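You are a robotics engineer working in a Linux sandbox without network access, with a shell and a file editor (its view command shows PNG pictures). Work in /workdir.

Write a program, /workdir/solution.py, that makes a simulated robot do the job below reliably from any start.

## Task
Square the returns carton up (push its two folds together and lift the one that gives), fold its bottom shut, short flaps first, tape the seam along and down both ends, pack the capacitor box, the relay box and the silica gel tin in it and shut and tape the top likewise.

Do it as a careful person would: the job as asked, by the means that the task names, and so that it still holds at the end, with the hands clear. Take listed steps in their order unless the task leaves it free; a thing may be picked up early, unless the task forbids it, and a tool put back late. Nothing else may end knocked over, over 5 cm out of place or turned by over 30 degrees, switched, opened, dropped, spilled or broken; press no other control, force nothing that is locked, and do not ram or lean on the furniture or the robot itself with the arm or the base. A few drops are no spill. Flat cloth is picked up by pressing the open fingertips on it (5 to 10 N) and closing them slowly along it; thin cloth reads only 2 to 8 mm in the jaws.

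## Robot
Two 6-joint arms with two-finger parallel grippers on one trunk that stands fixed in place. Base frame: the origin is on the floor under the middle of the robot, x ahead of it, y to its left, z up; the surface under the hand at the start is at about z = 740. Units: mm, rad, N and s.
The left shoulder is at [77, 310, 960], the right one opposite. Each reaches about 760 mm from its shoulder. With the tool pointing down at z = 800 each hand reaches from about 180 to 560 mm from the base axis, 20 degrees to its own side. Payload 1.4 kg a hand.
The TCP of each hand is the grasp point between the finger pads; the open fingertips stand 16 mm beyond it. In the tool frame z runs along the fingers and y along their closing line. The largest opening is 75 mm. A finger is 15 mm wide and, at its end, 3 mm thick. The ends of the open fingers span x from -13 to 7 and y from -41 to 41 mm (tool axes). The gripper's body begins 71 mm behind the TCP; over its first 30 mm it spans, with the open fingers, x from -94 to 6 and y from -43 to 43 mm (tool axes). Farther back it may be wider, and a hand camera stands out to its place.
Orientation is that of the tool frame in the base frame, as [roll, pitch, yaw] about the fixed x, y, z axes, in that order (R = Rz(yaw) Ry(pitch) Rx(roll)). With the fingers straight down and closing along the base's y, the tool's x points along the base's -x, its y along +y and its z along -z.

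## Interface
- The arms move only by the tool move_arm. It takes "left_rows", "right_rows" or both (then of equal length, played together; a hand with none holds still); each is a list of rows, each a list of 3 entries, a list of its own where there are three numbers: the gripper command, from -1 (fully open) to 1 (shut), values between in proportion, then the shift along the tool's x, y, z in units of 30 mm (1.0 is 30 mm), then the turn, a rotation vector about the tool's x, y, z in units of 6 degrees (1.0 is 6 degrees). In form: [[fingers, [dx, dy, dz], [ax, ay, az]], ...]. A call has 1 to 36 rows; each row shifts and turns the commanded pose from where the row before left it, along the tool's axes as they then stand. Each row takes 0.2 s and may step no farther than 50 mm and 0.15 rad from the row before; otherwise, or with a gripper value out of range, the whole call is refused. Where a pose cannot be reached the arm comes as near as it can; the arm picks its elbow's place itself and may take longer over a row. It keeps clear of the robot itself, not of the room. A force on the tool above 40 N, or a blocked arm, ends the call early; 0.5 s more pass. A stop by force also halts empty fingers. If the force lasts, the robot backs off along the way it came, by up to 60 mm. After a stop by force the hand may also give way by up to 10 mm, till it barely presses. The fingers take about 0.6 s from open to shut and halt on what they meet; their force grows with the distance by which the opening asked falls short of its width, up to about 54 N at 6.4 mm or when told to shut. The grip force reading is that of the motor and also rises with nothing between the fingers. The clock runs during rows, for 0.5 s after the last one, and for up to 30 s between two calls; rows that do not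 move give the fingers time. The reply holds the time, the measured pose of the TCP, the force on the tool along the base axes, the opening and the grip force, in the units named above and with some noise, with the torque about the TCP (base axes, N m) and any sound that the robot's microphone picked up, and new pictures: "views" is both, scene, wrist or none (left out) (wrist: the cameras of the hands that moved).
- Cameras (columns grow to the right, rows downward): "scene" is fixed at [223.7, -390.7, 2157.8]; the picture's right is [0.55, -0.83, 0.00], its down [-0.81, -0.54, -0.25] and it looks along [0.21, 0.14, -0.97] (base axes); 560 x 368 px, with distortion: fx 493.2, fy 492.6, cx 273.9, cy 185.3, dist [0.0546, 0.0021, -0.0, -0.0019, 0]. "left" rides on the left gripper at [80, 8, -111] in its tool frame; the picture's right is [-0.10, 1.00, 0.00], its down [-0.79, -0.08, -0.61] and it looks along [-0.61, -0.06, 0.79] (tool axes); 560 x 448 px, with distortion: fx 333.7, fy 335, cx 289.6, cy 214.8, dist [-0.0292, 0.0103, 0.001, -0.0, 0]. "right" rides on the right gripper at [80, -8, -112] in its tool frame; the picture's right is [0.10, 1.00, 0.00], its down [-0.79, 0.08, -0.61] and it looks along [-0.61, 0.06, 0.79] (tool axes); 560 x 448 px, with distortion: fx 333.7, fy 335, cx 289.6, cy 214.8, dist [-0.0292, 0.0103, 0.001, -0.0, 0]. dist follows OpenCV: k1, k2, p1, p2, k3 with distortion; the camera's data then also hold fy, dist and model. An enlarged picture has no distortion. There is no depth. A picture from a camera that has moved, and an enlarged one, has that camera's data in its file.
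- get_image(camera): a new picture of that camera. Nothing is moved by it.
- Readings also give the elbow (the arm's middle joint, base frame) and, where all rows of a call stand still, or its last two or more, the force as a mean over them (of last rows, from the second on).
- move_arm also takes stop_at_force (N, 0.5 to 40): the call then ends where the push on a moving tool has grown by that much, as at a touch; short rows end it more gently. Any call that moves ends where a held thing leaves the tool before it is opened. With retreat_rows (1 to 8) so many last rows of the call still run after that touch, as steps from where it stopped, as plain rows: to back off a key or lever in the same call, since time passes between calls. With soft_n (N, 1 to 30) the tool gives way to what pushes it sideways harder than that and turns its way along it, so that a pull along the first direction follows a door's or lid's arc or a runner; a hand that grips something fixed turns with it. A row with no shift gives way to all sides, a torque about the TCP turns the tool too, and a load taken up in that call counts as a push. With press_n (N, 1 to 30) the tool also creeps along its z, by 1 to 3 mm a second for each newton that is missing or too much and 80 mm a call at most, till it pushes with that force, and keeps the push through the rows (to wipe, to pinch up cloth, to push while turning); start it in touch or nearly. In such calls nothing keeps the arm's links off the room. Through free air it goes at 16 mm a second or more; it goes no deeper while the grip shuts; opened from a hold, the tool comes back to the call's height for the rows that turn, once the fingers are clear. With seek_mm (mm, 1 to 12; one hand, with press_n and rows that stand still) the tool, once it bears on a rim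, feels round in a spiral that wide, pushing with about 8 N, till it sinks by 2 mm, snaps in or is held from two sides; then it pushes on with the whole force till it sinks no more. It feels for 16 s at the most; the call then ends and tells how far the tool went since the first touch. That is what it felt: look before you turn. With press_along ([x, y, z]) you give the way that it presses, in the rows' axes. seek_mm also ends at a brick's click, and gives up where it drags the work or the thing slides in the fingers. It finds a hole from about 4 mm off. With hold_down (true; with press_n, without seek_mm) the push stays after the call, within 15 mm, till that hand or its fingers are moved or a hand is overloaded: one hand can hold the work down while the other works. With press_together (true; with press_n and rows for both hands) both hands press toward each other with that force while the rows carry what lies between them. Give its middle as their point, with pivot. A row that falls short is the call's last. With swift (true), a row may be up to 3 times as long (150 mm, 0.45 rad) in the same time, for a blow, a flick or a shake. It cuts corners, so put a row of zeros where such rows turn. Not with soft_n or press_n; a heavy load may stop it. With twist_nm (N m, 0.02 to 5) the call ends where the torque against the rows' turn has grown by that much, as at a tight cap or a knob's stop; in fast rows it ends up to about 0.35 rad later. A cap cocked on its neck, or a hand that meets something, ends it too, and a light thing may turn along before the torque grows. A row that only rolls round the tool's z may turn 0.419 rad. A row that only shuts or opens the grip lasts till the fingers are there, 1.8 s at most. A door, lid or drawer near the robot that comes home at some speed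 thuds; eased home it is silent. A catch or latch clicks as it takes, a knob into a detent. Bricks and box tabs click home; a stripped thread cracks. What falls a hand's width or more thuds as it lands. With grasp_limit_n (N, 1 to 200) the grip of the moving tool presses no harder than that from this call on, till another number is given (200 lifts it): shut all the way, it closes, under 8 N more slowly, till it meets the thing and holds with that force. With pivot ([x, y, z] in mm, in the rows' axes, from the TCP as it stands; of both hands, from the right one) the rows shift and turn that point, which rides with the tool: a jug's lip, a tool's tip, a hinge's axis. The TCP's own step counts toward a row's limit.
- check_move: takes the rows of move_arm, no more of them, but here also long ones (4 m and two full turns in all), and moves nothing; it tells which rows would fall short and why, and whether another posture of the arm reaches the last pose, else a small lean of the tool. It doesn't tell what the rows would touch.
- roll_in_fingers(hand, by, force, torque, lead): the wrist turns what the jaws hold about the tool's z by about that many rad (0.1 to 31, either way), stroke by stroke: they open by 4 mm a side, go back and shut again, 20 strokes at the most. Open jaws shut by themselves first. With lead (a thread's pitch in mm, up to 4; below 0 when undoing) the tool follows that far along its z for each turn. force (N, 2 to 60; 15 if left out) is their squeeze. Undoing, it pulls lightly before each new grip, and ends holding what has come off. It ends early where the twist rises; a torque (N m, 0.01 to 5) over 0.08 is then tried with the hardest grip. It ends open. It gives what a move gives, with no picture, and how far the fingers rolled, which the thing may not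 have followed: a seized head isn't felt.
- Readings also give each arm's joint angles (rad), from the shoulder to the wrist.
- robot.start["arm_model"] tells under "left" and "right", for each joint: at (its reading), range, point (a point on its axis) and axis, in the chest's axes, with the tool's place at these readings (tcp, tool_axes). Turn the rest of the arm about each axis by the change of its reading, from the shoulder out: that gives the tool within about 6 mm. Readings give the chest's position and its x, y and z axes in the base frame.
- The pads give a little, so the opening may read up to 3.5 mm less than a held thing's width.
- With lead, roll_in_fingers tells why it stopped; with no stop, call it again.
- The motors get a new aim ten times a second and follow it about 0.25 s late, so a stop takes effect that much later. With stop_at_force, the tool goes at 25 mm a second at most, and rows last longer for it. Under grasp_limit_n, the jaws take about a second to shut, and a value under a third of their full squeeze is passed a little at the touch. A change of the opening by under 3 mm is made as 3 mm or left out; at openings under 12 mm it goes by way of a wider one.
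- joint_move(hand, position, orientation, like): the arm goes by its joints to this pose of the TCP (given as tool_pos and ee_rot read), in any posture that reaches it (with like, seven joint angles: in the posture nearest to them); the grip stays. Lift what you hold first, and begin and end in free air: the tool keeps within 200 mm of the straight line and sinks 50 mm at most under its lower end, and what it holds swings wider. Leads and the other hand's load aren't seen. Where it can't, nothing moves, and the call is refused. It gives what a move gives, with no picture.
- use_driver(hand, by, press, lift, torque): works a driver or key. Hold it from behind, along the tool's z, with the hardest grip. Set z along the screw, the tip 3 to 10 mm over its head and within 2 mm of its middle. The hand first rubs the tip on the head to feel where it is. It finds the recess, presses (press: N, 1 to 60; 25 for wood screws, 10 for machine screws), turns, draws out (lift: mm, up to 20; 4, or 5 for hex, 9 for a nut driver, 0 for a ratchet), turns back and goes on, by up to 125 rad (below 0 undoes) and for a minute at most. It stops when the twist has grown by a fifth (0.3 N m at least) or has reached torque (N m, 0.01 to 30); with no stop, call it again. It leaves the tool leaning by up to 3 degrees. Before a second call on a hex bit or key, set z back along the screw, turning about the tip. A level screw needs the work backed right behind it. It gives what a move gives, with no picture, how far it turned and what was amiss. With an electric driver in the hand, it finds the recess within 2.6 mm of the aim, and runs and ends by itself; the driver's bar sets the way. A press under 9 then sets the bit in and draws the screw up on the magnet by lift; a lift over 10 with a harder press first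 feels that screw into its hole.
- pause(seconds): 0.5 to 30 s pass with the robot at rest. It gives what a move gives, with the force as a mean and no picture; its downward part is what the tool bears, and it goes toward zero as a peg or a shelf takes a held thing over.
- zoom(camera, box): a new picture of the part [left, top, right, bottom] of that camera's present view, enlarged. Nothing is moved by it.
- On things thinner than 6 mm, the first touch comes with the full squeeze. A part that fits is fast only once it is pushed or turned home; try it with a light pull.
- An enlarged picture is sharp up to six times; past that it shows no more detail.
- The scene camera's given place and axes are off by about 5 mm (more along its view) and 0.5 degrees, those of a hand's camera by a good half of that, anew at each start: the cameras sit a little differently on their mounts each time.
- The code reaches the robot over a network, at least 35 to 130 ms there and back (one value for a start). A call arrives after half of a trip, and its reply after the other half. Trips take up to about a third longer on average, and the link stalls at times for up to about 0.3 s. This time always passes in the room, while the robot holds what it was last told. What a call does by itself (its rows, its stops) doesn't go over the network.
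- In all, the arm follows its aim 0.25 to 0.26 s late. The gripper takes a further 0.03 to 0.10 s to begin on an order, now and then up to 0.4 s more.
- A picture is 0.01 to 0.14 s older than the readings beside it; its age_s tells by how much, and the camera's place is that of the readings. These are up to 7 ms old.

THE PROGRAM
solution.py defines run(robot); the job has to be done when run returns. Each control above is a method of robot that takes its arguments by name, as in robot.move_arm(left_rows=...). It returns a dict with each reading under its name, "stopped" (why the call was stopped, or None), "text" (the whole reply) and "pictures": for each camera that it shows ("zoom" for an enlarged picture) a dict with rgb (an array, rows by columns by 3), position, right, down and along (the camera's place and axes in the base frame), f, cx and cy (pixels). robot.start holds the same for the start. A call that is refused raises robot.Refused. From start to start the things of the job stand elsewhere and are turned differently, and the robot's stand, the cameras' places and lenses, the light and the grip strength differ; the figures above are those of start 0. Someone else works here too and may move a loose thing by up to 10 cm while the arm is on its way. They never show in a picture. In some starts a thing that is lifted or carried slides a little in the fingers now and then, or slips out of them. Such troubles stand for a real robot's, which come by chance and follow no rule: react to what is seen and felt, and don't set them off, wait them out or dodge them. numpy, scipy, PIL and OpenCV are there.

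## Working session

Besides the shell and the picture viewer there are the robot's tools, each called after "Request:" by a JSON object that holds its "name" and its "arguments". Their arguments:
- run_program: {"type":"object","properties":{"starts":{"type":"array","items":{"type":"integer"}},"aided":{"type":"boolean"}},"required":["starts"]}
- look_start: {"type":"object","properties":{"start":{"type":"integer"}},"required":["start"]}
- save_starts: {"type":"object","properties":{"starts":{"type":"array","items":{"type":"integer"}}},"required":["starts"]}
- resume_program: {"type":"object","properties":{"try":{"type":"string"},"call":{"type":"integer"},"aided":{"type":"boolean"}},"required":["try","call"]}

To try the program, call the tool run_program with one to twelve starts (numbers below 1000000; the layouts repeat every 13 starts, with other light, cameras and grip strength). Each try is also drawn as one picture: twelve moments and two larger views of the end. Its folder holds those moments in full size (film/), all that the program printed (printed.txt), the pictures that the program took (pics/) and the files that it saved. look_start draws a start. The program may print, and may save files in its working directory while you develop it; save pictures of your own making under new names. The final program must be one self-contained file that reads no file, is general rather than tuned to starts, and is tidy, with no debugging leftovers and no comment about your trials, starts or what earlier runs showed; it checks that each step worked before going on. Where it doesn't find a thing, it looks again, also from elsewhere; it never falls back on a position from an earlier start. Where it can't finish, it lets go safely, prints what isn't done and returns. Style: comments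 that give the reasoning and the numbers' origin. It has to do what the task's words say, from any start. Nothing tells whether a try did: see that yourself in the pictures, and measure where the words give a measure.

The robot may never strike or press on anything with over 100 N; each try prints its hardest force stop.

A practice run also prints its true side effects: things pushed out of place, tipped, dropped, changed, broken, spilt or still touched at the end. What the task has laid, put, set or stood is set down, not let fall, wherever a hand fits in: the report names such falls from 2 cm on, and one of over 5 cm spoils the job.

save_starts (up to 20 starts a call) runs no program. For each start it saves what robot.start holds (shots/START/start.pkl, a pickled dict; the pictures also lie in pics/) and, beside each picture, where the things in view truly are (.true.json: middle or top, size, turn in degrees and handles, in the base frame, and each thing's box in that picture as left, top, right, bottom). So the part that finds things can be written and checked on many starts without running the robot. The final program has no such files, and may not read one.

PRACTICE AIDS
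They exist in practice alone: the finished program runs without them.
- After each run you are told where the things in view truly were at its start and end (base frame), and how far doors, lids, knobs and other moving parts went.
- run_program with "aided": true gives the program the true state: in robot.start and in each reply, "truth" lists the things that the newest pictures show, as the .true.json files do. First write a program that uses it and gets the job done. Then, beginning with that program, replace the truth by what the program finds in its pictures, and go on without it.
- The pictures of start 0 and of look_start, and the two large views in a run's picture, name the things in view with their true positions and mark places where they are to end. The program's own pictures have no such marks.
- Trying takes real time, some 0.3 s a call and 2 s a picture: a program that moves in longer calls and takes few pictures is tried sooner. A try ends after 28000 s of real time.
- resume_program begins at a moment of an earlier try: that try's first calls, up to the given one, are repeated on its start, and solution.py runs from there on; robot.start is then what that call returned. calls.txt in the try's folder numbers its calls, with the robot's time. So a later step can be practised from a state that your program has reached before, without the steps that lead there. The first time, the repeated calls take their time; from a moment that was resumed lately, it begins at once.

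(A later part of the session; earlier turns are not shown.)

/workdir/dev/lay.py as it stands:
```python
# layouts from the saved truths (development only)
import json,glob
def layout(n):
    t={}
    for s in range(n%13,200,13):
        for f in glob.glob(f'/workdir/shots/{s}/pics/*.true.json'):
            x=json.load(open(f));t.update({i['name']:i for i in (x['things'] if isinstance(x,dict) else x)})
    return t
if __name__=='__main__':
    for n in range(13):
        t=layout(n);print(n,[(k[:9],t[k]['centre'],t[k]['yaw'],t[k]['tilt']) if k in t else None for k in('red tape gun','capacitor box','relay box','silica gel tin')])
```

```bash
cd /workdir; cat src/h_taping.py
```

```text
class Strip:
    """Lays one strip of tape, with the gun in the right hand. Stations are (u, height, swing): the place of
    the roller's axis from the middle of the carton's top, and how far the handle leans to the left.
    The roller's radius is 12 mm."""
    ROLLER = TAPING.in_tool(Gun.ROLLER)
    WEIGHTS = (TAPING.in_tool(vec(15, -8, 0)), 4), (vec(-44, 0, -70), 4)  # the gun and the hand
    # Tape sticks within some 13 mm of the seam and from 4 N on. Where it does not, these are tried: (aside, harder).
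    SEARCH = (-10, 0.6), (10, 0.6), (-20, 1.0), (20, 1.0), (0, 1.6)

    def __init__(self, job, carton):
        self.job, self.arms, self.carton = job, job.arms, carton
        self.error = vec(0, 0, 0)  # where the roller is read to be, less where it is on the carton
        self.trim = self.free = vec(0, 0, 0)  # what the command needs beyond that; what it needs in free air
        self.begun = False

    def aim(self, u, height, swing):
        """Where the roller should be read to be. Pressed on the top, the gun yields sideways by 4 mm in the fingers."""
        return vec(u, np.interp(swing, (-8, 15), (0, 4.5)), height) + self.error

    def pose(self, u, height, swing, force=0 * X):
        carton = self.carton
        R = carton.frame @ turn(Y, -swing * DEG) @ np.c_[-Z, X, -Y] @ TAPING.axes
        where = carton.at(*(self.aim(u, height, swing) + self.trim + carton.top() * Z))
        return place("right", R, self.ROLLER, where, carton.frame @ force, self.WEIGHTS)

    def read(self):
        carton = self.carton
        return (self.arms.point("right", self.ROLLER) - carton.at(0, 0, carton.top())) @ carton.frame

    def go(self, *stations, step=8):
        """Gives by how much the roller falls short of the last station."""
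        self.arms.move(*[{"right": self.pose(*station)} for station in stations], step=step, settle=2)
        self.job.mind_gun()
        return self.aim(*stations[-1][:3]) - self.read()

    def lift(self, *stations, step=8):
        """Goes on through free air."""
        self.trim = vec(self.free[0], self.trim[1], self.free[2])
        self.go(*stations, step=step)

    def press(self, normal, newtons, station, pull=1.2):
        """Goes to a station on a face, against the tape's pull. The soft wrist trails and strays, which is made
        up for as it goes. Returns False if the roller has dropped off the face."""
        short = self.go((*station, -newtons * normal + pull * np.cross(normal, Y)))
        depth = short @ normal
        if depth > 10 and pull > 0:
            return False
        self.job.expect(np.abs(short).max() < 40, "the roller has lost its way on the carton")
        self.trim = np.clip(self.trim + vec(0.5, 0.8, 0.5) * (short - depth * normal), -25, 25)
        self.error -= 0.7 * depth * normal
        return True

    def roll(self, normal, newtons, stations):
        """Rolls along a face. While the tape sticks, it is heard to rip off the roll every 20 mm; where it falls
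        silent, the roller goes back and tries anew. Gives where the face ended under it, if it did."""
        sounds, search, aside, harder = self.arms.sounds, list(self.SEARCH), 0, 0
        heard, lost, i, mark = 0, 0, 1, self.read()
        while i < len(stations):
            rips, before = sounds.count("rip"), self.read()
            if not self.press(normal, newtons + harder, stations[i]):
                return before
            if sounds.count("rip") > rips:
                if i >= lost:
                    search, aside = list(self.SEARCH), 0
                heard, mark = i, self.read()
            elif np.linalg.norm(self.read() - mark) > 27 and search:
                by, harder = search.pop(0)
                lost, i = max(lost, i), max(heard - 1, 0)
                u, height, swing = stations[i]
                here = self.read() - self.error + 14 * normal
                self.lift((here[0], here[2], swing))
                self.error[1] += by - aside
                aside = by
                self.go((u + 14 * normal[0], height + 14 * normal[2], swing))
                self.touch_down(normal, newtons + harder, stations[i])
                mark = self.read()
            i += 1

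    def touch_down(self, normal, newtons, station):
        self.begun = True
        for share in (0.7, 1):
            self.press(normal, share * newtons, station, pull=0)

    def first_part(self, boxes):
        """Up the right end and along the seam to near its middle."""
        self.arms.travel({"right": self.pose(172, -66, -8)}, boxes)
        self.trim = self.free = self.go((172, -68, -8))
        self.carton, aside = self.job.eyes.off_seam(self.carton, self.arms.point("right", self.ROLLER))
        self.error[1] = self.read()[1] - aside
        self.job.expect(abs(self.error[1]) < 32, "the tape gun has turned in the fingers")
        self.go((146, -68, -8))
        # Much more than 5 N would push the carton from under the left hand.
        self.touch_down(X, 4.8, (136, -68, -8))
        self.roll(X, 4.8, [(136, height, -8) for height in range(-68, -7, 12)])
        self.trim[1] += 6  # the joints' friction now holds the roller back the other way
        self.lift((134, 10, -6, -2.5 * X), (126, 22, -3, -1.5 * X), (112, 23, 0, -1.2 * X))
        self.touch_down(Z, 5, (112, 12, 2))
        self.job.expect(self.roll(Z, 5, [(112, 12, 2)] + [(u, 12, 8) for u in (90, 68, 46, 25)]) is None, "the roller has left the carton")
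        self.press(Z, 6, (25, 12, 8), pull=-0.5)

    def second_part(self):
        """On along the seam and down the left end."""
        way = [(u, 12, np.interp(u, (-112, 0), (52, 12))) for u in (25, 0, -25, -50, -72, -94, *range(-112, -190, -10))]
        # The roller drops off the far edge when its axis is 4 to 14 mm beyond, which tells where that edge is.
        edge = self.roll(Z, 5, way)
        self.job.expect(edge is not None and abs(edge[0] + 129) < 50, "the roller has left the carton")
        self.error[0] = edge[0] + 129
        self.lift((-150, -6, 52, -1.2 * Z), (-142, -8, 52, -1.2 * Z))
        self.touch_down(-X, 4.6, (-136, -9, 52))
        self.roll(-X, 4.8, [(-136, height, 52) for height in (-9, -22, -34, -46, -58, -67)])

    def break_off(self):
        """Drawn away by some 10 cm, the tape snaps."""
        u, _, height = self.read() - self.error
        if u > 0:
            self.lift((u + 25, height + 20, 0), (u + 45, 45, 5), (250, 45, 12), step=12)
        else:
            self.lift((u - 34, height + 10 + 30 * (u > -125), 45), (-215, max(height, 0) + 10, 32), (-205, 55, 22), step=12)
        return u


class Taping(Bench):
    """Handles the tape gun."""

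    def take_gun(self, grasp, newtons=200):
        arms = self.arms
        arms.travel({"right": self.gun.pose(grasp, 70)}, self.boxes(), {"right": -0.6})
        view = self.eyes.from_hand("right")
        # The camera looks along the gun at a slant: glare bleaches it, and its height has to be fitted too.
        view.hidden |= view.rgb.min(-1) > 215
        gun, misfit = fit_outline(view, red_mask(view), self.gun, dict(x=4, y=4, yaw=2, up=3))
        seen = misfit < 0.45 and gun.near(self.gun, 45, 20)
        self.confirm(seen, self.gun.centre, "tape gun")
        self.gun = gun = gun.moved(up=np.clip(gun.centre[2] - TABLE_Z - 31, -2, 8)) if seen else self.gun
        self.gun_home = self.gun_home or gun
        arms.move({"right": gun.pose(grasp, 50)}, step=15)
        self.expect(arms.move({"right": gun.pose(grasp, 10)}, step=5, stop_at_force=14), "a finger came down on the tape gun")
        arms.move({"right": gun.pose(grasp)}, step=5)
        arms.fingers({"right": 1}, 4 if newtons > 20 else 7, grasp_limit_n=newtons)
        self.mind_gun()

    def lift_gun(self, grasp):
        self.take_gun(grasp)
        self.held["right"], self.arms.load["right"] = (self.gun, grasp), grasp.balls()
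        self.arms.move({"right": self.gun.pose(grasp, 28)}, step=8)
        self.mind_gun()

    def mind_gun(self):
        self.expect(17 < self.arms.width("right") < 27, "the tape gun is not in the hand")  # its handle is 21 mm thick

    def put_gun(self, gun, grasp):
        arms = self.arms
        arms.move({"right": gun.pose(grasp, -3)}, step=5)
        arms.fingers({"right": -0.6})
        self.held.pop("right", None)
        arms.load["right"], self.gun = NOTHING, gun
        arms.move({"right": gun.pose(grasp, 70)})

    def flip_gun(self):
        """Pinched lightly near the end of its handle, the gun pivots between the pads. It is raised until it
        hangs head down, and the hand swings over to its other side. There it grips hard and lays the gun down."""
        arms, before, after = self.arms, Grasp(20, -1, along=-104), Grasp(28, 1, along=-104)
        self.take_gun(before, 11)
        gun, goal = self.gun, Gun(GUN_READY.x, GUN_READY.y, GUN_READY.yaw, -self.gun.side)
        way = [(gun.at(before.at + vec(ahead, 0, up)), gun.axes @ Grasp(tilt, -1).axes)
               for ahead, up, tilt in ((15, 100, 25), (70, 200, 40), (160, 262, 60), (170, 275, 80))]
        arms.move(*[{"right": pose} for pose in way], step=12, swing=0.06, settle=5)
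        arms.fingers({"right": 1}, 4, grasp_limit_n=200)
        self.held["right"], arms.load["right"] = (goal, after), after.balls()
        self.mind_gun()
        arms.travel({"right": goal.pose(after, 50)}, self.boxes(), step=25)
        self.mind_gun()
        self.put_gun(goal, after)

    def carry_gun(self, goal):
        """Moves the gun to a goal, lying on its side and just clear of the table. Where one grasp does not reach
        all the way, the gun is set down and taken anew. After a fall it may have to be drawn nearer or turned over."""
        options = vec(*itertools.product(range(-45, 46, 15), (-1, 1), range(-20, 21, 10)))
        for _ in range(9):
            gun = self.gun
            if gun.near(goal, 25, 10):
                return
            if gun.near(GUN_UPSIDE_DOWN, 25, 10):
                self.flip_gun()
                self.find_gun()
                continue
            # Where the plate is up, it covers the root of the handle.
            grasps = [Grasp(*option, -62 if gun.side > 0 else -88) for option in options]
            way, boxes = gun.way_to(goal if gun.side > 0 else GUN_UPSIDE_DOWN), self.table.tall + self.carton.boxes()
            gaps = [box_gaps((place.at(Gun.BALLS[:, :3]), Gun.BALLS[:, 3]), boxes).min() for place in way]
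            rooms = [self.arms.room("right", *stack(place.pose(grasp, up) for grasp in grasps), boxes + place.boxes()[:2], -0.6)
                     .clip(max=gap - min(gaps[0], 0) + 12) for place, gap in zip(way, gaps) for up in (0, 70)]
            rooms = np.minimum.accumulate(rooms)[1::2].clip(max=12)
            # The hand's camera sees the gun best when the fingers lean toward its head.
            worth = (rooms > 0) * (np.arange(len(way))[:, None] + 1) * 10 + rooms - np.abs(options - vec(25, -1, 0)) @ vec(0.05, 1, 0.2)
            last, best = np.unravel_index(worth.argmax(), worth.shape)
            if last and rooms[last, best] > 0:
                self.lift_gun(grasps[best])
                self.arms.move(*[{"right": place.pose(grasps[best], 28)} for place in self.gun.way_to(way[last])], step=15)
                self.mind_gun()
                self.put_gun(way[last], grasps[best])
            else:
                way = GUN_READY.at(Gun.HUB) - gun.at(Gun.HUB)
                self.drag("right", gun.at(Gun.HUB), 38, way * min(1, 170 / np.linalg.norm(way)), 18)
                self.find_gun()
        raise Trouble("the tape gun cannot be brought to its place")

    def return_gun(self):
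        self.carry_gun(self.gun_home)
        self.find_gun()
        self.expect(self.gun.near(self.gun_home, 32, 15), "the tape gun is not back in its place")

    def taped(self):
        """Whether tape covers the seam and runs down both ends. A full tail is 60 mm long;
        those of the top run into those of the bottom."""
        seam = seam_taped(self.look(), self.carton)
        tails = [self.eyes.tail(hand, self.carton, self.boxes()) for hand in HANDS]
        return seam and min(tails) > (94 if self.carton.under == SHUT else 50)

    def hold_down(self, place, orientations, grip, stations):
        """The left hand presses on the carton's top, through stations (height, force). It gives the poses
        that take it off again. The soft wrist gives way at a slant, so the command has to move along that
        slant while the force grows or wanes; else the fingertips would take the carton along."""
        arms, carton = self.arms, self.carton

        def poses(R, top=carton.at(*place, carton.top()), stations=stations):
            return [tip("left", R, top + height * Z, -force * Z) for height, force in stations]

        R = arms.easiest("left", orientations, poses, [], grip, 5)
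        return poses(R), lambda: poses(R, arms.point("left"), ((0, -6), (45, -6)))

    def tape(self):
        """The left hand presses the long flaps shut, astride the seam, while the right one tapes. Once the
        tape holds them, it leaves the seam to the roller and holds the carton down beside it."""
        arms, shut = self.arms, self.carton.flaps == SHUT
        if shut and self.taped():
            return
        self.bring(TAPE_SPOTS)
        self.carry_gun(GUN_READY)
        carton = self.carton
        stations = ((75, -9), (4, -9), (4, 20)) if shut else ((85, 0), (45, 0), (20, 6), (5, 16), (2, 20))
        astride, leave = self.hold_down((-35, 0), [down(carton.yaw - 90, lean) for lean in (44, 50, 56, 62)], -1, stations)
        arms.travel({"left": astride[0]}, self.boxes(), {"left": -0.25 if shut else -1})
        self.expect(self.still_there(), "the carton has been moved")
        arms.move(*[{"left": pose} for pose in astride[1:-1]], step=6)
        arms.grip["left"] = -0.25  # nearer to the seam, the fingertips have more leverage
        arms.move({"left": astride[-1]}, step=3, settle=2)
        height = arms.point("left")[2] - TABLE_Z - carton.top()
        self.expect(-12 < height < 17 and self.still_there(20), "the flaps do not go flat")
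        self.lift_gun(TAPING)
        strip, boxes = Strip(self, carton.but(flaps=SHUT)), self.others() + carton.but(flaps=SHUT).boxes()
        rips = arms.sounds.count("rip")
        try:
            strip.first_part(boxes)
            self.expect(arms.sounds.count("rip") > rips + 3, "the tape does not stick")
            self.carton = strip.carton
            orientations = [down(carton.yaw - 90, lean, -30) for lean in (38, 45, 52, 59)]
            beside, leave_beside = self.hold_down((-75, 66), orientations, 1, ((45, -9), (2, -9), (2, 17)))
            arms.move(*[{"left": pose} for pose in leave()], step=8)
            arms.fingers({"left": 1})
            leave = leave_beside
            arms.move(*[{"left": pose} for pose in beside], step=8, settle=2)
            strip.second_part()
        finally:
            # While the tape still joins the gun to the carton, the left hand must not let go.
            at_left = strip.begun and arms.width("right") > 17 and strip.break_off() <= 0
            arms.move(*[{"left": pose} for pose in leave()], step=8)
            if at_left:
                self.eyes.make_way(carton.outline(), boxes, ["left"])
                strip.go((-120, 75, 22), (40, 70, 12), (190, 45, 12), step=25)
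        arms.travel({"right": self.gun.pose(TAPING, 28)}, boxes)
        self.mind_gun()
        self.put_gun(self.gun, TAPING)
        self.expect(self.taped(), "the tape does not cover the seam and both ends")
```

```bash
cd /workdir; cat src/b_motion.py; cat src/j_job.py
```

```text
# ----------------------------------------------------------------------------- motion
NOTHING = np.zeros((0, 4))


class Trouble(Exception):
    """A step did not work out."""


class Arms:
    """Moves the two arms, and keeps track of the commanded poses that rows start from."""

    def __init__(self, robot):
        self.robot = robot
        self.reading = robot.start
        self.command = {h: self.pose(h) for h in HANDS}
        self.grip = {h: float(np.clip(1 - self.width(h) / 37.5, -1, 1)) for h in HANDS}
        self.load = dict.fromkeys(HANDS, NOTHING)  # balls of what a hand carries
        self.unsure = set()  # hands whose commanded pose is known only roughly
        self.sounds = []
        self.random = np.random.default_rng(0)

    def as_read(self, hand):
        return vec(*self.reading[hand + "_tool_pos"]), Rotation.from_euler("xyz", self.reading[hand + "_ee_rot"]).as_matrix()

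    def pose(self, hand):
        return corrected(hand, self.as_read(hand), JOINT_ERRORS[hand])

    def correct(self, hand, errors):
        self.command[hand] = corrected(hand, self.command[hand], errors - JOINT_ERRORS[hand])
        JOINT_ERRORS[hand] = errors

    def point(self, hand, point=FINGERTIP):
        p, R = self.pose(hand)
        return p + R @ point

    def force(self, hand):
        return vec(*self.reading[hand + "_wrist_force"])

    def width(self, hand):
        return self.reading[hand + "_grip_width"]

    def joints(self, hand):
        return inverse(hand, *self.command[hand])[0]

    def balls(self, hand, q=None, grip=None):
        tool = np.vstack([hand_balls(hand, self.grip[hand] if grip is None else grip), self.load[hand]])
        return arm_balls(hand, self.joints(hand) if q is None else q, tool)

    def play(self, paths, settle=1, **options):
        """Runs paths (hand: one pose a row) together. Returns whether they ran to their end."""
        count = max(len(path) for path in paths.values()) + settle
        paths = {h: list(path) + [path[-1]] * (count - len(path)) for h, path in paths.items()}
        for first in range(0, count, 36):
            rows = {}
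            for hand, path in paths.items():
                part = path[first:first + 36]
                told = [corrected(hand, pose, -JOINT_ERRORS[hand]) for pose in (self.command[hand], *part)]
                rows[hand + "_rows"] = [[self.grip[hand], (R0.T @ (p - p0) / 30).tolist(), (rotvec(R0.T @ R) / (6 * DEG)).tolist()]
                                        for (p0, R0), (p, R) in zip(told, told[1:])]
                self.command[hand] = part[-1]
            self.reading = self.robot.move_arm(**rows, **options)
            self.sounds += re.findall("rip|snap|thud", str(self.reading.get("heard")))
            if self.reading["stopped"] or "out of reach" in self.reading["text"]:
                # The robot takes its command back to about where the tool has got to.
                self.command.update({hand: self.pose(hand) for hand in paths})
                self.unsure.update(paths)
                return False
        return True

    def move(self, *stations, step=20.0, swing=0.1, settle=1, **options):
        """Straight lines through stations ({hand: pose}); the hands reach each one together.
        step (mm) and swing (rad) are the most that a row of 0.2 s covers."""
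        paths = {h: [self.command[h]] for h in stations[0]}
        for station in stations:
            legs = {h: (p - paths[h][-1][0], rotvec(paths[h][-1][1].T @ R)) for h, (p, R) in station.items()}
            n = int(max(max(np.linalg.norm(d) / step, np.linalg.norm(w) / swing) for d, w in legs.values())) + 1
            for hand, (d, w) in legs.items():
                p, R = paths[hand][-1]
                paths[hand] += [(p + d * i / n, R @ Rotation.from_rotvec(w * i / n).as_matrix())
                                for i in range(1, n + 1)]
        return self.play({h: path[1:] for h, path in paths.items()}, settle, **options)

    def wait(self, seconds):
        self.reading = self.robot.pause(seconds=seconds)

    def shifted(self, hand, by):
        p, R = self.command[hand]
        return p + by, R

    def fingers(self, grips, rows=3, **options):
        self.grip.update(grips)
        self.play({h: [self.command[h]] for h in grips}, rows - 1, **options)

    def make_up(self, hand):
        """Makes up for the millimetres by which the soft arm has come to rest beside its aim."""
        short = (self.command[hand][0] - self.pose(hand)[0]) * vec(1, 1, 0)
        if np.linalg.norm(short) > 3:
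            self.move({hand: self.shifted(hand, short)}, step=5)

    def land(self, hand, level, drop=50, force=6):
        """Lowers a hand until it meets something at about this level, and gives its fingertips' height."""
        p, R = self.command[hand]
        for share in (1, 1.7, 2.4):
            self.move({hand: (p - drop * Z, R)}, step=2.5, stop_at_force=share * force)
            self.command[hand] = vec(p[0], p[1], self.command[hand][0][2]), R  # a touch leaves it on its line
            if self.point(hand)[2] < level + 9:  # higher up, the joints' friction may have passed for a touch
                break
        return self.point(hand)[2]

    def room(self, hand, p, R, boxes, grip=None, other=None, pinched=()):
        """How comfortable poses are, in mm: the least of the clearance (the fingertips, which
        are to touch things, aside) and the reach margin, with 0.01 rad counted as 1 mm.
        In a pinch, the fingers are clear of all but the boxes that are pinched."""
        q, spare = inverse(hand, p, R)
        room, within = 100 * spare, spare > 0
        if within.any():
            balls = self.balls(hand, q[within], grip)
            gaps = np.minimum(np.delete(arm_gaps(hand, balls, boxes), [] if pinched else FINGERTIP_BALLS, -1).min(-1),
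                              box_gaps(balls, pinched)[:, 2 * len(FINGER_BALLS):].min(-1))
            room[within] = np.minimum(room[within], gaps if other is None else np.minimum(gaps, ball_gap(balls, other) - 10))
        return room

    def least_room(self, hand, poses, boxes, grip=None, other=None):
        return self.room(hand, *stack(poses), boxes, grip, other).min()

    def easiest(self, hand, options, poses, boxes, grip=None, enough=10.0):
        """The first of the options whose poses leave enough room, or else the one that leaves most."""
        return max(options, key=lambda option: min(enough, self.least_room(hand, poses(option), boxes, grip)))

    def route(self, hand, goal, other, boxes, margin):
        """Joint angles of a way to `goal` that keeps clear of the boxes and the other arm's balls,
        and its clearances. It is direct if it can be, else found by a two-tree random search and
        shortened. Like a rubber band, it is then pushed off whatever it passes closely."""
        start = self.joints(hand)

        def gaps(q):
            balls, spare = self.balls(hand, q), inverse(hand, *forward(hand, q)[:2])[1]
            return np.concatenate([arm_gaps(hand, balls, boxes), np.stack([ball_gap(balls, other) - 10, 1000 * spare], -1)], -1)

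        def clearance(q):
            return gaps(q).min(-1)

        def spread(way, apart):
            marks = np.r_[0, np.cumsum(np.abs(np.diff(way, axis=0)).max(1))]
            return np.array([np.interp(np.linspace(0, marks[-1], 3 + int(marks[-1] / apart)), marks, q) for q in np.transpose(way)]).T

        ends = [(forward(hand, q)[0], clearance(q) - 2) for q in (start, goal)]

        def free(*way):
            q = spread(way, 0.035)
            p = forward(hand, q)[0]
            # Near its ends the way may be as tight as those ends are.
            need = np.min([c + 0.2 * np.linalg.norm(p - e, axis=1) for e, c in ends], 0)
            return bool((clearance(q) >= np.minimum(need, margin)).all())

        trees = [[(start, None)], [(goal, None)]]
        way = [start, goal] if free(start, goal) else None
        for trial in range(1500):
            if way:
                break
            tree, far = trees[trial % 2], trees[1 - trial % 2]
            middle = start + (goal - start) * self.random.random()
            aim = np.clip(middle + self.random.normal(size=6) * vec(0.3, 0.4, 0.5, 0.6, 0.5, 0.5) * (1 + trial / 500),
                          LOW + 0.1, HIGH - vec(0.1, 0.1, 0.5, 0.1, 0.2, 0.1))
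            aim[2], aim[4] = max(aim[2], 0.45), max(aim[4], -1.33)
            near = min(tree, key=lambda node: np.abs(node[0] - aim).sum())
            aim = near[0] + (aim - near[0]) * min(1.0, self.random.uniform(0.1, 0.7) / np.abs(aim - near[0]).max())
            if not free(near[0], aim):
                continue
            tree.append((aim, near))
            meet = min(far, key=lambda node: np.abs(node[0] - aim).sum())
            if free(aim, meet[0]):
                halves = []
                for node in (tree[-1], meet):
                    halves.append([])
                    while node:
                        halves[-1].append(node[0])
                        node = node[1]
                way = (halves[0][::-1] + halves[1])[::-1 if trial % 2 else 1]
        if not way:
            raise Trouble("no clear way for the %s arm" % hand)
        for _ in range(30 if len(way) > 2 else 0):
            i, j = sorted(self.random.choice(len(way) - 1, 2, replace=False))
            a = way[i] + (way[i + 1] - way[i]) * self.random.random()
            b = way[j] + (way[j + 1] - way[j]) * self.random.random()
            if free(a, b):
                way = way[:i + 1] + [a, b] + way[j + 1:]
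        band = spread(way, 0.07)
        for _ in range(20 if clearance(band).min() < 40 else 0):
            crowding = np.exp(-gaps(band[1:-1, None] + 0.01 * np.eye(7, 6)).clip(min=0) / 9).sum(-1)
            slope = crowding[:, :6] - crowding[:, 6:]
            band[1:-1] += 0.3 * np.diff(band, 2, axis=0) - 0.02 * slope / (np.linalg.norm(slope, axis=1, keepdims=True) + 0.04)
            way = band.copy() if free(*band) else way
        way = spread(way, 0.004)
        return way, clearance(way)

    def reset(self, hand):
        """Rows are steps, so an error in the commanded pose would last. A move by joints sets it anew."""
        p, R = corrected(hand, self.command[hand], -JOINT_ERRORS[hand])
        self.unsure.remove(hand)
        with contextlib.suppress(self.robot.Refused):
            self.reading = self.robot.joint_move(hand=hand, position=p.tolist(), like=list(self.reading[hand + "_joint angles"]),
                                                 orientation=Rotation.from_matrix(R).as_euler("xyz").tolist())

    def travel(self, goals, boxes, grips=None, margin=22.0, step=42.0):
        """Takes hands through free air to their goal poses, one after the other, or together
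        where their ways allow it. The grips change before the hands set off."""
        ways, ends = {}, {}
        for hand, goal in goals.items():
            ends[hand], spare = inverse(hand, *goal)
            if spare < 0:
                raise Trouble("a pose is out of the %s arm's reach" % hand)
        for hand in self.unsure & set(goals):
            self.reset(hand)
        wait = 2 * any(self.grip[hand] != grip for hand, grip in (grips or {}).items())
        self.grip.update(grips or {})
        # A hand whose goal is still taken up by the other arm goes second.
        for hand in sorted(goals, key=lambda h: -ball_gap(self.balls(h, ends[h]), self.balls(OTHER[h]))):
            other = OTHER[hand]
            fine, clear = self.route(hand, ends[hand], self.balls(other, ends[other] if ways else None), boxes, margin)
            ps, Rs = forward(hand, fine)[:2]
            length = np.maximum(np.linalg.norm(np.diff(ps, axis=0), axis=1) / step,
                                np.linalg.norm(rotvec(np.swapaxes(Rs[:-1], 1, 2) @ Rs[1:]), axis=1) / 0.125)
            # The arm follows late and so cuts corners, the less the slower it goes.
            length = np.r_[0, np.cumsum(length / np.clip(clear[1:] / 50, 0.4, 1))]
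            marks = np.linspace(0, length[-1], 2 + int(length[-1]))[1:]
            ways[hand] = np.vstack([fine[[0] * wait], fine[np.searchsorted(length, marks[:-1])], ends[hand]])
        count = max(len(q) for q in ways.values())
        both = [self.balls(h, q[np.minimum(np.arange(count), len(q) - 1)]) for h, q in ways.items()]
        together = len(both) == 2 and ball_gap(*both).min() > 40
        for group in [list(ways)] if together else [[h] for h in ways]:
            if not self.play({h: list(zip(*forward(h, ways[h])[:2])) for h in group}):
                raise Trouble("an arm was stopped on its way")


class Job(Folding, Taping, Packing):
    """The steps of the job, and what is done when one of them fails."""

    def steps(self):
        def shut(end):
            return [("fold the %s's short flaps" % end, self.fold_short_flaps),
                    ("fold the %s's far flap" % end, lambda: self.fold_long_flap(FAR)),
                    ("fold the %s's near flap" % end, lambda: self.fold_long_flap(NEAR)),
                    ("tape the %s" % end, self.tape)]

        return [("find the things", self.survey), ("open the carton", self.square_up), ("stand it up", self.stand_up),
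                ("square it up", self.true_up), *shut("bottom"), ("turn it over", self.turn_over),
                *[("pack the " + name, lambda name=name: self.pack(name)) for name in Good.SIZES],
                *shut("top"), ("put the tape gun back", self.return_gun)]

    def back_off(self, hand):
        """Takes a hand straight away from whatever it is near, by the way that frees it best."""
        arms = self.arms
        p, R = arms.pose(hand)
        ways = [length * way for length in (0, 60, 120, 200) for way in (Z, -R[:, 2], unit(Z - R[:, 2]))]

        def worth(by):
            q, spare = inverse(hand, *stack((p + t * by, R) for t in (0.25, 0.5, 0.75, 1)))
            gaps = arm_gaps(hand, arms.balls(hand, q), self.boxes()).min(-1)
            return min(gaps[-1], 25) + min(gaps.min(), 0) + 1000 * min(spare.min() - 0.02, 0) - 0.02 * np.linalg.norm(by)

        arms.move({hand: (p, R)}, step=10)
        arms.move({hand: (p + max(ways, key=worth), R)}, step=10, stop_at_force=15)

    def let_go(self):
        """Frees both hands. What they carry is set down where it was picked up."""
        arms = self.arms
        arms.wait(1.5)  # jaws that have lost their hold take a second to shut
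        for hand in HANDS:
            if hand in self.held and arms.width(hand) < 10:
                del self.held[hand]
                arms.load[hand] = NOTHING
        for hand in sorted(HANDS, key=lambda hand: hand not in self.held):
            if hand not in self.held and arms.grip[hand] > 0 and arms.width(hand) > 1:
                arms.fingers({hand: max(0.6 - arms.width(hand) / 37.5, -1)})
            self.back_off(hand)
        for hand, (thing, hold) in list(self.held.items()):
            arms.travel({hand: thing.pose(hold, 40)}, self.boxes(), step=25)
            if isinstance(thing, Gun):
                self.put_gun(thing, hold)
            else:
                self.put_good(hand, thing, hold, [thing.pose(hold, 70)])

    def recover(self):
        """Finds out anew where the carton and the gun are."""
        carton = self.carton
        if carton.flaps == carton.under == OPEN and carton.skew > 35:
            self.look(carton.but(pitch=0), carton.but(pitch=90), carton.but(pitch=0, skew=2), skew=8)
        elif carton.skew > 35 and SHUT not in (carton.flaps, carton.under):
            self.look(skew=5)
        else:
            self.look()
        self.find_gun()

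    def attempt(self, name, step):
        for self.trial in (0, 1, 2, 3, 4, 4, 4):
            try:
                if self.trial and self.gun:
                    self.let_go()
                    self.recover()
                step()
                return True
            except (Trouble, self.arms.robot.Refused) as trouble:
                print("Trying to %s: %s." % (name, trouble))
        return False

    def stand_back(self):
        if self.gun:
            self.let_go()
            self.eyes.make_way(self.carton.outline(), self.boxes())


def run(robot):
    job = Job(robot)
    steps = job.steps()
    undone = [name for name, _ in itertools.dropwhile(lambda step: job.attempt(*step), steps)]
    job.attempt("stand back", job.stand_back)
    print("Not done: %s." % ", ".join(undone) if undone else "The carton is packed and taped.")
```

```bash
cd /workdir; cat src/e_eyes.py; grep -hoE "stopped in row [0-9]+ \([a-z ]+\):.*" runs/10[1-9]_*/out.txt | sed -E 's/[0-9.]+/N/g' | sort | uniq -c | sort -rn | head -20
```

```text
class Eyes:
    """Takes pictures and finds the things in them."""

    def __init__(self, arms):
        self.arms = arms
        self.scene = View(arms.robot.start["pictures"]["scene"])
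        self.cast = vec(0, 0, 0)
        self.shift = vec(0, 0, 0)  # from where the scene camera sees things to where the hands find them

    def view(self, points=None):
        """The scene camera's picture: all of it, or enlarged round some points."""
        robot = self.arms.robot
        if points is None:
            picture = robot.get_image(camera="scene")["pictures"]["scene"]
        else:
            p = self.scene.pixels(points.reshape(-1, 3) - self.shift)
            low = np.clip(p.min(0), 0, self.scene.size - 50)
            high = np.clip(p.max(0), low + 50, self.scene.size)
            picture = robot.zoom(camera="scene", box=[int(n) for n in (*low, *high)])["pictures"]["zoom"]
        view = View(picture, self.cast)
        view.position += self.shift
        return self.without_arms(view, 8)

    def without_arms(self, view, margin):
        for hand in HANDS:
            centres, radii = self.arms.balls(hand, inverse(hand, *self.arms.pose(hand))[0])
            view.hidden |= view.drawn([], (centres, radii + margin)) > 0
        return view

    def around(self, centre, radius):
        return self.view(corners(centre, vec(radius, radius, 10), np.eye(3)))

    def about(self, carton, margin, others=()):
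        """The carton with a margin round it. Left out are its contents, other things such as
        the gun's roll, and what is too dark to show a colour."""
        view = self.view(carton.outline() + corners(0, vec(margin, margin, 0), np.eye(3))[:, None, None])
        view.hidden |= view.drawn([corners(*b) for b in others]) > view.drawn(carton.outline())
        view.hidden |= (view.tones()[..., 2] < -1.6) & ~board_mask(view)
        if carton.under == SHUT:
            view.hidden |= view.drawn([corners(carton.middle - 15 * Z, vec(105, 70, 18), carton.frame)]) > 0
        return view

    def from_hand(self, hand):
        arms = self.arms
        view = View(arms.robot.get_image(camera=hand)["pictures"][hand]).carried(arms.as_read(hand), arms.pose(hand))
        view.hidden[320:] = True  # the gripper's rail
        return self.without_arms(view, 3)

    def peer(self, hand, target, normal, boxes, distances):
        """A hand's picture of a place on a surface, taken as squarely as the arm allows.
        The place comes to lie in the clear part of the picture, just beyond the fingertips."""
        arms = self.arms
        heading, lean, side, distance = vec(*itertools.product(range(-120, 121, 15), range(-15, 76, 15), (0, -20, 20), distances)).T
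        R = down(heading, lean, side)
        p = target - distance[:, None] * (R @ vec(-0.3, 0, 1))
        eye = p + R @ CAMERA - target
        room = arms.room(hand, p, R, boxes, -1, arms.balls(OTHER[hand]))
        effort = np.abs(inverse(hand, p, R)[0] - arms.joints(hand)).max(-1)
        best = np.argmax(np.minimum(4 * room, 60) + 70 * (eye @ normal) / np.linalg.norm(eye, axis=1) - 3 * effort - distance / 15)
        arms.travel({hand: (p[best], R[best])}, boxes, {hand: -1})
        return self.from_hand(hand)

    def sight(self, balls, points):
        """For each point, by how much the scene camera's line of sight to it clears the balls."""
        rays = points - self.scene.position
        rays /= np.linalg.norm(rays, axis=-1, keepdims=True)
        centres = balls[0] - self.scene.position
        aside = np.sqrt(np.maximum((centres ** 2).sum(-1)[..., None] - (centres @ rays.T) ** 2, 0))
        return (aside - balls[1][:, None]).min(-2)

    def make_way(self, points, boxes, hands=HANDS):
        """Parks those hands that hide any of the points, as near by as will do."""
        arms, goals, points = self.arms, {}, points.reshape(-1, 3)
        for hand in hands:
            if (self.sight(arms.balls(hand), points) < 25).any():
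                parks = [(shoulder(hand) + turn(Z, bearing * DEG) @ vec(out, 0, up), down(bearing, lean))
                         for bearing in SIDE[hand] * vec(-15, 0, 20, 40, 60, 75)
                         for out, up, lean in ((260, 40, 0), (330, 90, 25))]
                p, R = stack(parks)
                q = inverse(hand, p, R)[0]
                hides = (self.sight(arms.balls(hand, q), points) < 25).mean(-1)
                cramped = arms.room(hand, p, R, boxes) < 10
                goal = parks[np.argmin(1000 * cramped + 30 * hides + np.abs(q - arms.joints(hand)).max(-1))]
                if np.linalg.norm(goal[0] - arms.command[hand][0]) > 1:
                    goals[hand] = goal
        if goals:
            arms.travel(goals, boxes)

    def shots(self, hand, flat, boxes):
        """Six pictures of the flat carton by one hand, in postures as unlike as can be, each with the pose as read."""
        arms, shots = self.arms, []
        self.make_way(flat.outline() + 150 * Z, boxes, [OTHER[hand]])
        heading, lean, side, distance = vec(*itertools.product(range(-120, 121, 20), range(-15, 76, 15), range(-40, 41, 20), (190, 280))).T
        R = down(heading, lean, side)
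        p = flat.at(-60 * SIDE[hand], 0, 0) - distance[:, None] * (R @ vec(-0.35, 0, 1))
        usable = (arms.room(hand, p, R, boxes, -1, arms.balls(OTHER[hand])) > 14) & ((R @ vec(-0.7, 0, 0.7))[:, 2] < -0.45)
        if usable.sum() < 6:
            raise Trouble("the %s hand cannot get a look at the carton" % hand)
        q = inverse(hand, p[usable], R[usable])[0]
        postures = [q[np.abs(q - q.mean(0)).sum(1).argmax()]]
        while len(postures) < 6:
            postures.append(q[np.linalg.norm(q[:, None] - postures, axis=-1).min(1).argmax()])
        while postures:
            posture = postures.pop(np.abs(postures - arms.joints(hand)).max(1).argmin())
            arms.travel({hand: forward(hand, posture)[:2]}, boxes, {hand: -1})
            arms.wait(0.5)
            shots.append((self.from_hand(hand).carried(arms.pose(hand), arms.as_read(hand)), arms.as_read(hand)))
        return shots

    def carton(self, guesses, others, **steps):
        """The carton that fits best, from guesses at its state, with its misfit and the picture.
        Where it is not near the first guess, it is looked for all over the table."""
        steps = dict(x=6, y=6, yaw=3, **steps)
        view = self.about(guesses[0], 70, others)
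        best = *fit_outline(view, board_mask(view), guesses[0], steps), view
        if best[1] > 0.18:
            view = self.view()
            x, y, _ = card_patch(view, guesses[0].middle[2] - TABLE_Z).mean(0)
            fits = [fit_outline(view, board_mask(view), guess.but(x=x, y=y).moved(yaw=yaw), steps)
                    for guess in guesses for yaw in (0, -40, 40)]
            guess = min(fits, key=lambda fit: fit[1])[0]
            view = self.about(guess, 50, others)
            best = min(best, (*fit_outline(view, board_mask(view), guess, steps), view), key=lambda fit: fit[1])
        return best

    def flat(self):
        guess = guess_flat(self.view())
        view = self.about(guess, 30)
        flat, misfit = fit_outline(view, board_mask(view), guess, dict(x=5, y=5, yaw=2))
        if misfit > 0.15:
            raise Trouble("there is no flat carton in sight")
        return slot_side(view, flat)

    def off_seam(self, carton, roller):
        """The carton, and how far to the side of its seam the gun's roller is, by the band of tape that
        runs round it. Both are found in the same picture, so the camera's own error drops out."""
        view = self.view(np.vstack([*carton.outline(), corners(roller, vec(60, 60, 0), np.eye(3))]))
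        carton = fit_outline(view, board_mask(view), carton, dict(x=4, y=4, yaw=2))[0]
        middle = roller - carton.v * ((roller - carton.middle) @ carton.v)
        places = middle + grid(np.arange(0.0, 14), np.arange(-85.0, 86), 0) @ carton.frame.T
        red = np.clip(view.sample(view.tones()[..., 0], places).mean(0) / 0.12, -1, 1)
        # The band is 48 mm wide. Only its near edge stands out, against the mat: 20 mm of that, then 40 mm of red.
        match = np.correlate(red, np.r_[-np.ones(20), np.ones(40)] / 60, "valid")
        return carton, match.argmax() - 38 if match.max() > 0.8 else (roller - middle) @ carton.v

    def tail(self, hand, carton, boxes):
        """How long a stretch of tape there is on the end wall next to this hand."""
        end = -SIDE[hand] * carton.u
        middle = carton.at(0, 0, carton.top()) + 124 * end
        view = self.peer(hand, middle - 40 * Z, end, boxes, (100, 150))
        taped = tape_along(view, middle + grid(np.arange(-45.0, 135), np.arange(-60.0, 60), 0) @ [-Z, carton.v, end])
        return max((len(list(rows)) for tape, rows in itertools.groupby(taped) if tape), default=0)

    def good(self, view, name, others):
        """A good on the table. The best match in the whole picture is checked in an enlarged one;
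        if it fails there, the next best is tried. None if none holds."""
        hidden, size = view.hidden.copy(), Good.SIZES[name]
        view.hidden |= view.drawn([corners(*b) for b in others]) > 0
        guess, found = Good(name, vec(490, 70, TABLE_Z + 6 + size[2]), 0), (None, 0.3)
        for _ in range(3):
            rough = match_rim(view, guess, 330, 2.5, 88)[0]
            found = max(found, match_rim(self.around(rough.top, 85), rough, 20, 1.2), key=lambda match: match[1])
            if found[1] > 0.6:
                break
            view.hidden |= view.drawn([corners(*rough.boxes()[0])]) > 0
        view.hidden = hidden
        return found[0]
      4 stopped in row N (right hand): the held thing left the tool; the commanded pose is now the measured one
      1 stopped in row N (left hand): the held thing left the tool; the commanded pose is now the measured one
      1 stopped in row N (left hand): the force on the tool passed its limit at N N (the readings are from after the stop); the commanded pose is now the measured one
```

```bash
cd /workdir; cat dev/har.py; ls runs/109_start127/pics | tail -32 | tr '\n' ' '
```

```text
# development harness for the real program: logging, pictures, truth comparison, checkpoints
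from dbg import *
import dbg,time,traceback
from lay import layout
class Counter:
    def __init__(s,robot,n=0):s.robot,s.n,s.start=robot,n,robot.start;s.Refused=getattr(robot,'Refused',RuntimeError)
    def __getattr__(s,k):
        f=getattr(s.robot,k)
        def g(**a):s.n+=1;return f(**a)
        return g
WATCH=set();J=[None];NP=[0];VERB=[1]
def pic(view,name,things=(),marks=()):
    im=view.rgb[:,:,::-1].copy()
    if view.hidden.any():
        m=view.hidden.astype(np.uint8);im[cv2.dilate(m,np.ones((3,3)))>m]=(255,255,0)
    for th in things:
        m=view.drawn(th.outline() if hasattr(th,'outline') else [th.top+th.rim()[0]]);im[cv2.dilate(m,np.ones((3,3)))>m]=(255,0,0)
    for p in marks:cv2.circle(im,np.int32(view.pixels(p)).tolist(),3,(0,0,255),-1)
    NP[0]+=1;f=f'v{NP[0]:03d}_{name}';cv2.imwrite(f+'.jpg',im);pickle.dump(view,open(f+'.pkl','wb'));return f
def desc(c):
    if isinstance(c,Carton):return f'C({c.x:.0f},{c.y:.0f},y{c.yaw:.0f},p{c.pitch:.0f},s{c.skew:.0f})'
    if isinstance(c,Gun):return f'G({c.x:.0f},{c.y:.0f},y{c.yaw:.0f})'
    if isinstance(c,Good):return f'{c.name[:3]}({np.round(c.top).astype(int)},y{c.yaw:.0f})'
    return str(c)
def tstate(tag=''):
    a=J[0].arms
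    if MOCK:return
    t=truth(a);o=[]
    for n,x in sorted(t.items()):
        if 'now' in x:
            if abs(x['now'])>=4 and n!='back wall' and not(n=='right wall' and 'left wall' in t):o.append(''.join(w[0] for w in n.replace('back','k').split()).upper()+f"={x['now']:.0f}")
        elif n=='carton':
            o.append(f"{np.array(x['centre']).astype(int)} y{x['yaw']+90:.0f} t{x['tilt']}")
            th=t['left wall']['now'] if 'left wall' in t else t['right wall']['now'] if 'right wall' in t else 180-t['back wall']['now'] if 'back wall' in t else 90
            u=turn(Z,x['yaw']*DEG)@X;v=np.cross(Z,u);c=vec(*x['centre'])
            if x['tilt']<20:o.append(f"mid={np.round(c+85*np.cos(th*DEG)*u)[:2]}")
            else:
                e=85*np.cos(th*DEG)*u+87*np.sin(th*DEG)*v;e2=85*np.cos(th*DEG)*u-87*np.sin(th*DEG)*v;m=J[0].carton.middle
                o.append(f"mid={np.round(min(c+e,c+e2,key=lambda p:np.linalg.norm((p-m)[:2])))[:2]}")
        elif n in Good.SIZES and (J[0].carton.under==SHUT or tag=='end'):o.append(f"{n[:3]}{np.array(x['centre']).astype(int)}y{x['yaw']:.0f}t{x['tilt']}")
        elif 'tape' in n and 'gun' not in n:o.append(str(x))
        elif 'gun' in n and isinstance(J[0].held.get('right',[0])[0],Gun):o.append(f"gun{np.round((vec(*x['centre'])-J[0].carton.at(0,0,J[0].carton.top()))@J[0].carton.frame)} y{x['yaw']:.0f} t{x['tilt']}")
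    if t:print('   T',tag,*o)
    return t
_fit=fit_outline;LAST=[None]
def fit2(view,mask,guess,steps):
    r=_fit(view,mask,guess,steps)
    if LAST[0] is not view:print('   fit',pic(view,'fit',[r[0]]),desc(r[0]),f'{r[1]:.3f}')
    LAST[0]=view;return r
dbg.fit_outline=fit2
_rim=match_rim
def rim2(view,guess,reach,*a,**k):
    r=_rim(view,guess,reach,*a,**k)
    if reach<200:print('   rim',pic(view,'rim',[r[0]]),desc(r[0]),f'{r[1]:.2f}')
    return r
dbg.match_rim=rim2
_sol=match_solid
def sol2(view,guess,*a):
    if MOCK:return guess,1.
    r=_sol(view,guess,*a);print('   solid',pic(view,'solid',[r[0]]),desc(guess),desc(r[0]),f'{r[1]:.2f}');return r
dbg.match_solid=sol2
def traced(cls,name,after=None):
    f=getattr(cls,name)
    def g(s,*a,**k):
        r=f(s,*a,**k)
        if after:after(s,r,a)
        return r
    setattr(cls,name,g)
if MOCK:
    Eyes.carton=lambda s,g,o,**k:(g[0].but(skew=float(os.environ.get('SK',70))) if g[0].skew==70 else g[0],0.,None);dbg.flap_angle=lambda v,c,s:c.flaps[s];dbg.pitch_of=lambda v,c:c.pitch;dbg.seam_taped=lambda *a:True;dbg.tape_along=lambda *a:[1];_r2=rim2;dbg.match_rim=lambda v,g,reach,*a:(g,1.) if reach==14 else _r2(v,g,reach,*a);traced(Bench,'survey',lambda s,r,a:setattr(Table,'update',lambda *a:None));Bench.still_there=lambda s:True;Eyes.off_seam=lambda s,c,r:(c,0);Job.mind_gun=lambda s:0;Job.mind_flaps=lambda *s:0;Bench.find_gun=lambda s:setattr(s,'gun',s.gun or Gun(496,-468,-12));_f2=fit2;dbg.fit_outline=lambda v,m,g,st:(g,0.) if isinstance(g,Gun) else _f2(v,m,g,st)
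traced(Bench,'look',lambda s,r,a:(print(f'  look t={s.arms.reading["clock"]:.0f}',desc(s.carton)),tstate()))
traced(Bench,'plan_shove',lambda s,r,a:print('  shove',desc(a[0]),'->',desc(r[1][-1]),[(g[0].round(),g[2][:,2].round(1)) for g in r[0].values()]))
dbg.DEBUG=lambda v,*m:pic(v,'tip',marks=m)
dbg.PINCH=PINCH=[30]
def SNAP(j,cam='scene',things=(),marks=(),r=260):
    if MOCK:return
    v=j.eyes.around(j.carton.at(0,0,180),r) if cam=='scene' else j.eyes.from_hand(cam)
    v.hidden[:]=False;print('   snap',pic(v,cam,things,marks));return v
dbg.SNAP=SNAP
def _mv(s,r,a):
    if sys._getframe(2).f_code.co_name=="go":return
    if VERB[0]:one(s,f'  {sys._getframe(2).f_code.co_name}:{sys._getframe(2).f_lineno}'+('' if r in(True,None) else ' STOP'),list(a[0]) if isinstance(a[0],dict) else HANDS)
    if VERB[0]>1 or sys._getframe(2).f_code.co_name in WATCH:tstate()
traced(Arms,'land',lambda s,r,a:print('   land',a[0],round(r)))
for n in('move','fingers'):traced(Arms,n,_mv)
import gt,re;Gun.side=1
def _go(s,r,a):
    o='';A=s.arms
    if not MOCK and 'go' in WATCH:
        t=truth(A);g=[x for n,x in t.items() if 'gun' in n]
        if g and 'carton' in t:o=gt.line(g[0],t['carton'],{n:x['now'] for n,x in t.items() if 'now' in x},*A.pose('right'),s.carton.middle,s.carton.yaw,TAPING.axes,TAPING.at)
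    I=lambda v:str(np.round(v).astype(int).tolist()).replace(' ','')
    print('     @',I(a[-1][:3]),'sh',I(r),'F',I(A.force('right')@s.carton.frame+4.5*Z),'t',I(s.trim),'e',I(s.error),'rip',A.sounds.count('rip'),re.sub(r'\[ +','[',re.sub(' +',' ',o)))
traced(Strip,'go',_go)
def find_ck(st):
    best=None
    for f in glob.glob('/workdir/runs/*/ck_*.idx'):
        v=np.loadtxt(f);d=abs(v[0]-st['clock'])*.3+np.abs(v[1:]-np.r_[st['left_tool_pos'],st['right_tool_pos']]).max()
        if best is None or d<best[0]:best=d,f
    print('ck',best);return best[1][:-3]+'pkl'
def go(robot,verb=1,first=None,last=None,extra=()):
    """runs the job's steps with checkpoints; resumes at the checkpoint named in dev/resume.txt"""
    quiet();VERB[0]=verb;r=Counter(robot);k0=0
    if robot.start['clock']>1 or MOCK and os.environ.get('CK'):
        f=os.environ.get('CK') or find_ck(robot.start)
        job,r.n,k0,NP[0]=pickle.load(open(f,'rb'));JOINT_ERRORS.update(job.__dict__.get('JE',{}));job.arms.robot=r;print('resumed',f,robot.start['clock'],job.arms.reading['clock'])
        for k,v in dict(held={},trial=0,gun_home=None,missed=0*Z).items():job.__dict__.setdefault(k,v)
        job.arms.__dict__.setdefault('unsure',set());job.table.__dict__.setdefault('near',MAP[job.table.edge,0,0])
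        if MOCK:robot.r=dict(job.arms.reading);Table.update=lambda *a:None
    else:job=Job(r)
    J[0]=job;t0=time.time()
    for i,(name,f) in enumerate(job.steps()):
        if i<(k0 if first is None else first):continue
        if i:
            job.JE=dict(JOINT_ERRORS);job.arms.robot=None;rd=job.arms.reading;job.arms.reading={k:v for k,v in rd.items() if k not in('pictures','truth')}
            pickle.dump((job,r.n,i,NP[0]),open(f'ck_{i}.pkl','wb'));job.arms.robot=r
            np.savetxt(f'ck_{i}.idx',np.r_[rd['clock'],rd['left_tool_pos'],rd['right_tool_pos']])
        if last is not None and i>last:break
        print(f'== {i} {name} call={r.n} t={job.arms.reading["clock"]:.0f} real={time.time()-t0:.0f} cpu={time.process_time():.0f}')
        try:ok=job.attempt(name,f)
        except Exception as e:
            print('FAILED',name,repr(e));traceback.print_exc(file=sys.stdout,limit=-3);ok=False
        if not ok:print('GAVE UP',name);tstate();job.attempt('stand back',job.stand_back);break
    else:job.stand_back();print('DONE')
    print('END t=%.0f'%job.arms.reading['clock']);tstate('end')

# ---- logs that used to be prints in the program
def _wrapf(name,after):
    f=getattr(dbg,name)
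    def g(*a,**k):
        r=f(*a,**k);after(r,a);return r
    setattr(dbg,name,g)
if MOCK:
    dbg.fit_joints=lambda shots,flat:(dict(left=vec(1,1,-1,-5,3,3)*DEG,right=vec(-1,0,1,4,-3,3)*DEG),flat,0)
    _exp=Bench.expect
    def _mexp(c,t):
        if not any(w in t for w in('finger came','lost its way','go flat','not stick','not in the hand','came down on','met a flap','not cover')):_exp(c,t)
    Bench.expect=staticmethod(_mexp);Bench.both_bear=lambda *a:True
    def _mpress(s,normal,newtons,station,pull=1.2):
        s.go((*station,-newtons*normal+pull*np.cross(normal,Y)));s.arms.sounds.append('rip');return station[0]>-140 or normal[2]==0
    Strip.press=_mpress
_wrapf('fit_joints',lambda r,a:print('      joints',r[0]['left']/DEG,r[0]['right']/DEG,r[1].middle-a[1].middle,r[2]))
_wrapf('flap_angle',lambda r,a:print('      folded',a[2],r))
_wrapf('seam_taped',lambda r,a:print('      taped seam',r))
_wrapf('tape_along',lambda r,a:MOCK or pic(a[0],'tip'))
traced(Eyes,'tail',lambda s,r,a:print('      taped tail',a[0],r))
traced(Eyes,'off_seam',lambda s,r,a:print('      band',r[1],round((a[1]-r[0].middle)@r[0].v)))
traced(Bench,'find_gun',lambda s,r,a:print('      gun',desc(s.gun),s.gun.side))
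_mg=match_gun
def _mg2(view):
    r=_mg(view);print('      match_gun',desc(r[0]),r[0].side,round(r[1],2));return r
dbg.match_gun=_mg2
for _n in('take_good','take_flaps'):
    def _pre(f):
        def g(s,*a):print('   grip',f.__name__,*a);return f(s,*a)
        return g
    setattr(Job,_n,_pre(getattr(Job,_n)))
537_zoom.json 537_zoom.png 540_right.json 540_right.png 548_zoom.json 548_zoom.png 557_zoom.json 557_zoom.png 561_right.json 561_right.png 562_zoom.json 562_zoom.png 564_scene.json 564_scene.png 565_zoom.json 565_zoom.png 568_right.json 568_right.png 576_zoom.json 576_zoom.png 580_right.json 580_right.png 581_zoom.json 581_zoom.png 583_scene.json 583_scene.png 584_zoom.json 584_zoom.png 587_right.json 587_right.png 595_zoom.json 595_zoom.png 
```

```bash
cd /workdir; sed -n 1,200p src/a_geometry.py | grep -nE -A14 "^def (ball_gap|arm_gaps|arm_balls|box_gaps)"; python3 dev/mont.py 109_start127 '564_scene.png,583_scene.png' 2 1.4 2>&1 | tail -1; cat dev/mocks.sh
```

```text
163:def arm_balls(hand, q, tool_balls):
164-    """Centres (..., n, 3) and radii of the balls that stand for an arm with its hand."""
165-    p, R, joints, axes = forward(hand, q)
166-    tool = p[..., None, :] + tool_balls[:, :3] @ np.swapaxes(R, -1, -2)
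167-    links = [joints[a] + (joints[b] - joints[a]) * t for a, b, t, _ in LINK_BALLS]
168-    motor = [joints[4] + axes[4] * out for out in (35, 62)]  # the wrist's yaw motor stands out by 90 mm
169-    radii = np.r_[tool_balls[:, 3], [r for *_, r in LINK_BALLS], 33, 33]
170-    return np.concatenate([tool, np.stack(links + motor, -2)], -2), radii
171-
172-
173-def box(centre, size, R=np.eye(3)):
174-    return np.array(centre, float), np.array(size, float) / 2, R
175-
176-
177:def box_gaps(balls, boxes):
178-    """For each ball, its distance from the nearest box (below 0: how deep it is inside)."""
179-    centres, radii = balls
180-    gaps = np.full(centres.shape[:-1], 1e3)
181-    for centre, half, R in boxes:
182-        d = np.abs((centres - centre) @ R) - half
183-        gaps = np.minimum(gaps, np.linalg.norm(np.maximum(d, 0), axis=-1) + np.minimum(d.max(-1), 0))
184-    return gaps - radii
185-
186-
187:def ball_gap(a, b):
188-    d = np.linalg.norm(a[0][..., :, None, :] - b[0][..., None, :, :], axis=-1)
189-    return (d - a[1][:, None] - b[1]).min((-1, -2))
190-
191-
192-# The table; the robot's crossbar, as far out as check_move refuses the hand's camera; its mast;
193-# and the next table to the left, on which a heat sealer stands with its arm raised.
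194-FIXED = [box((500, 0, TABLE_Z - 100), (3000, 3000, 200)), box((48, 0, 755), (236, 860, 210)),
195-         box((-35, 0, 1300), (70, 70, 900)), box((720, 990, TABLE_Z), (1000, 1000, 500))]
196-
197-
198:def arm_gaps(hand, balls, boxes):
199-    """Like box_gaps, with all that is fixed. The robot also stops a hand 72 mm from the other shoulder."""
200-    return np.minimum(box_gaps(balls, boxes + FIXED), np.linalg.norm(balls[0] - shoulder(OTHER[hand]), axis=-1) - balls[1] - 72)
ValueError: need at least one array to concatenate
#!/bin/bash
# mocks.sh RUN STEP starts... : dry runs from checkpoints
export OMP_NUM_THREADS=1; r=$1; k=$2; shift 2
for s in "$@"; do ( M=$s CK=/workdir/runs/${r}_start$s/ck_$k.pkl python3 /workdir/dev/mock.py ${LAST:-6} > /tmp/mock_$s.log 2>&1 ) & done; wait
for s in "$@"; do echo "--- $s"; grep -E "${G:-Trying|GAVE|FAILED|DONE}" /tmp/mock$s/out.txt | uniq | cut -c1-200 | sed 's/np.float64//g'; grep -E "${W:-reach|Error}" /tmp/mock_$s.log | head -8 | cut -c1-130; done
```

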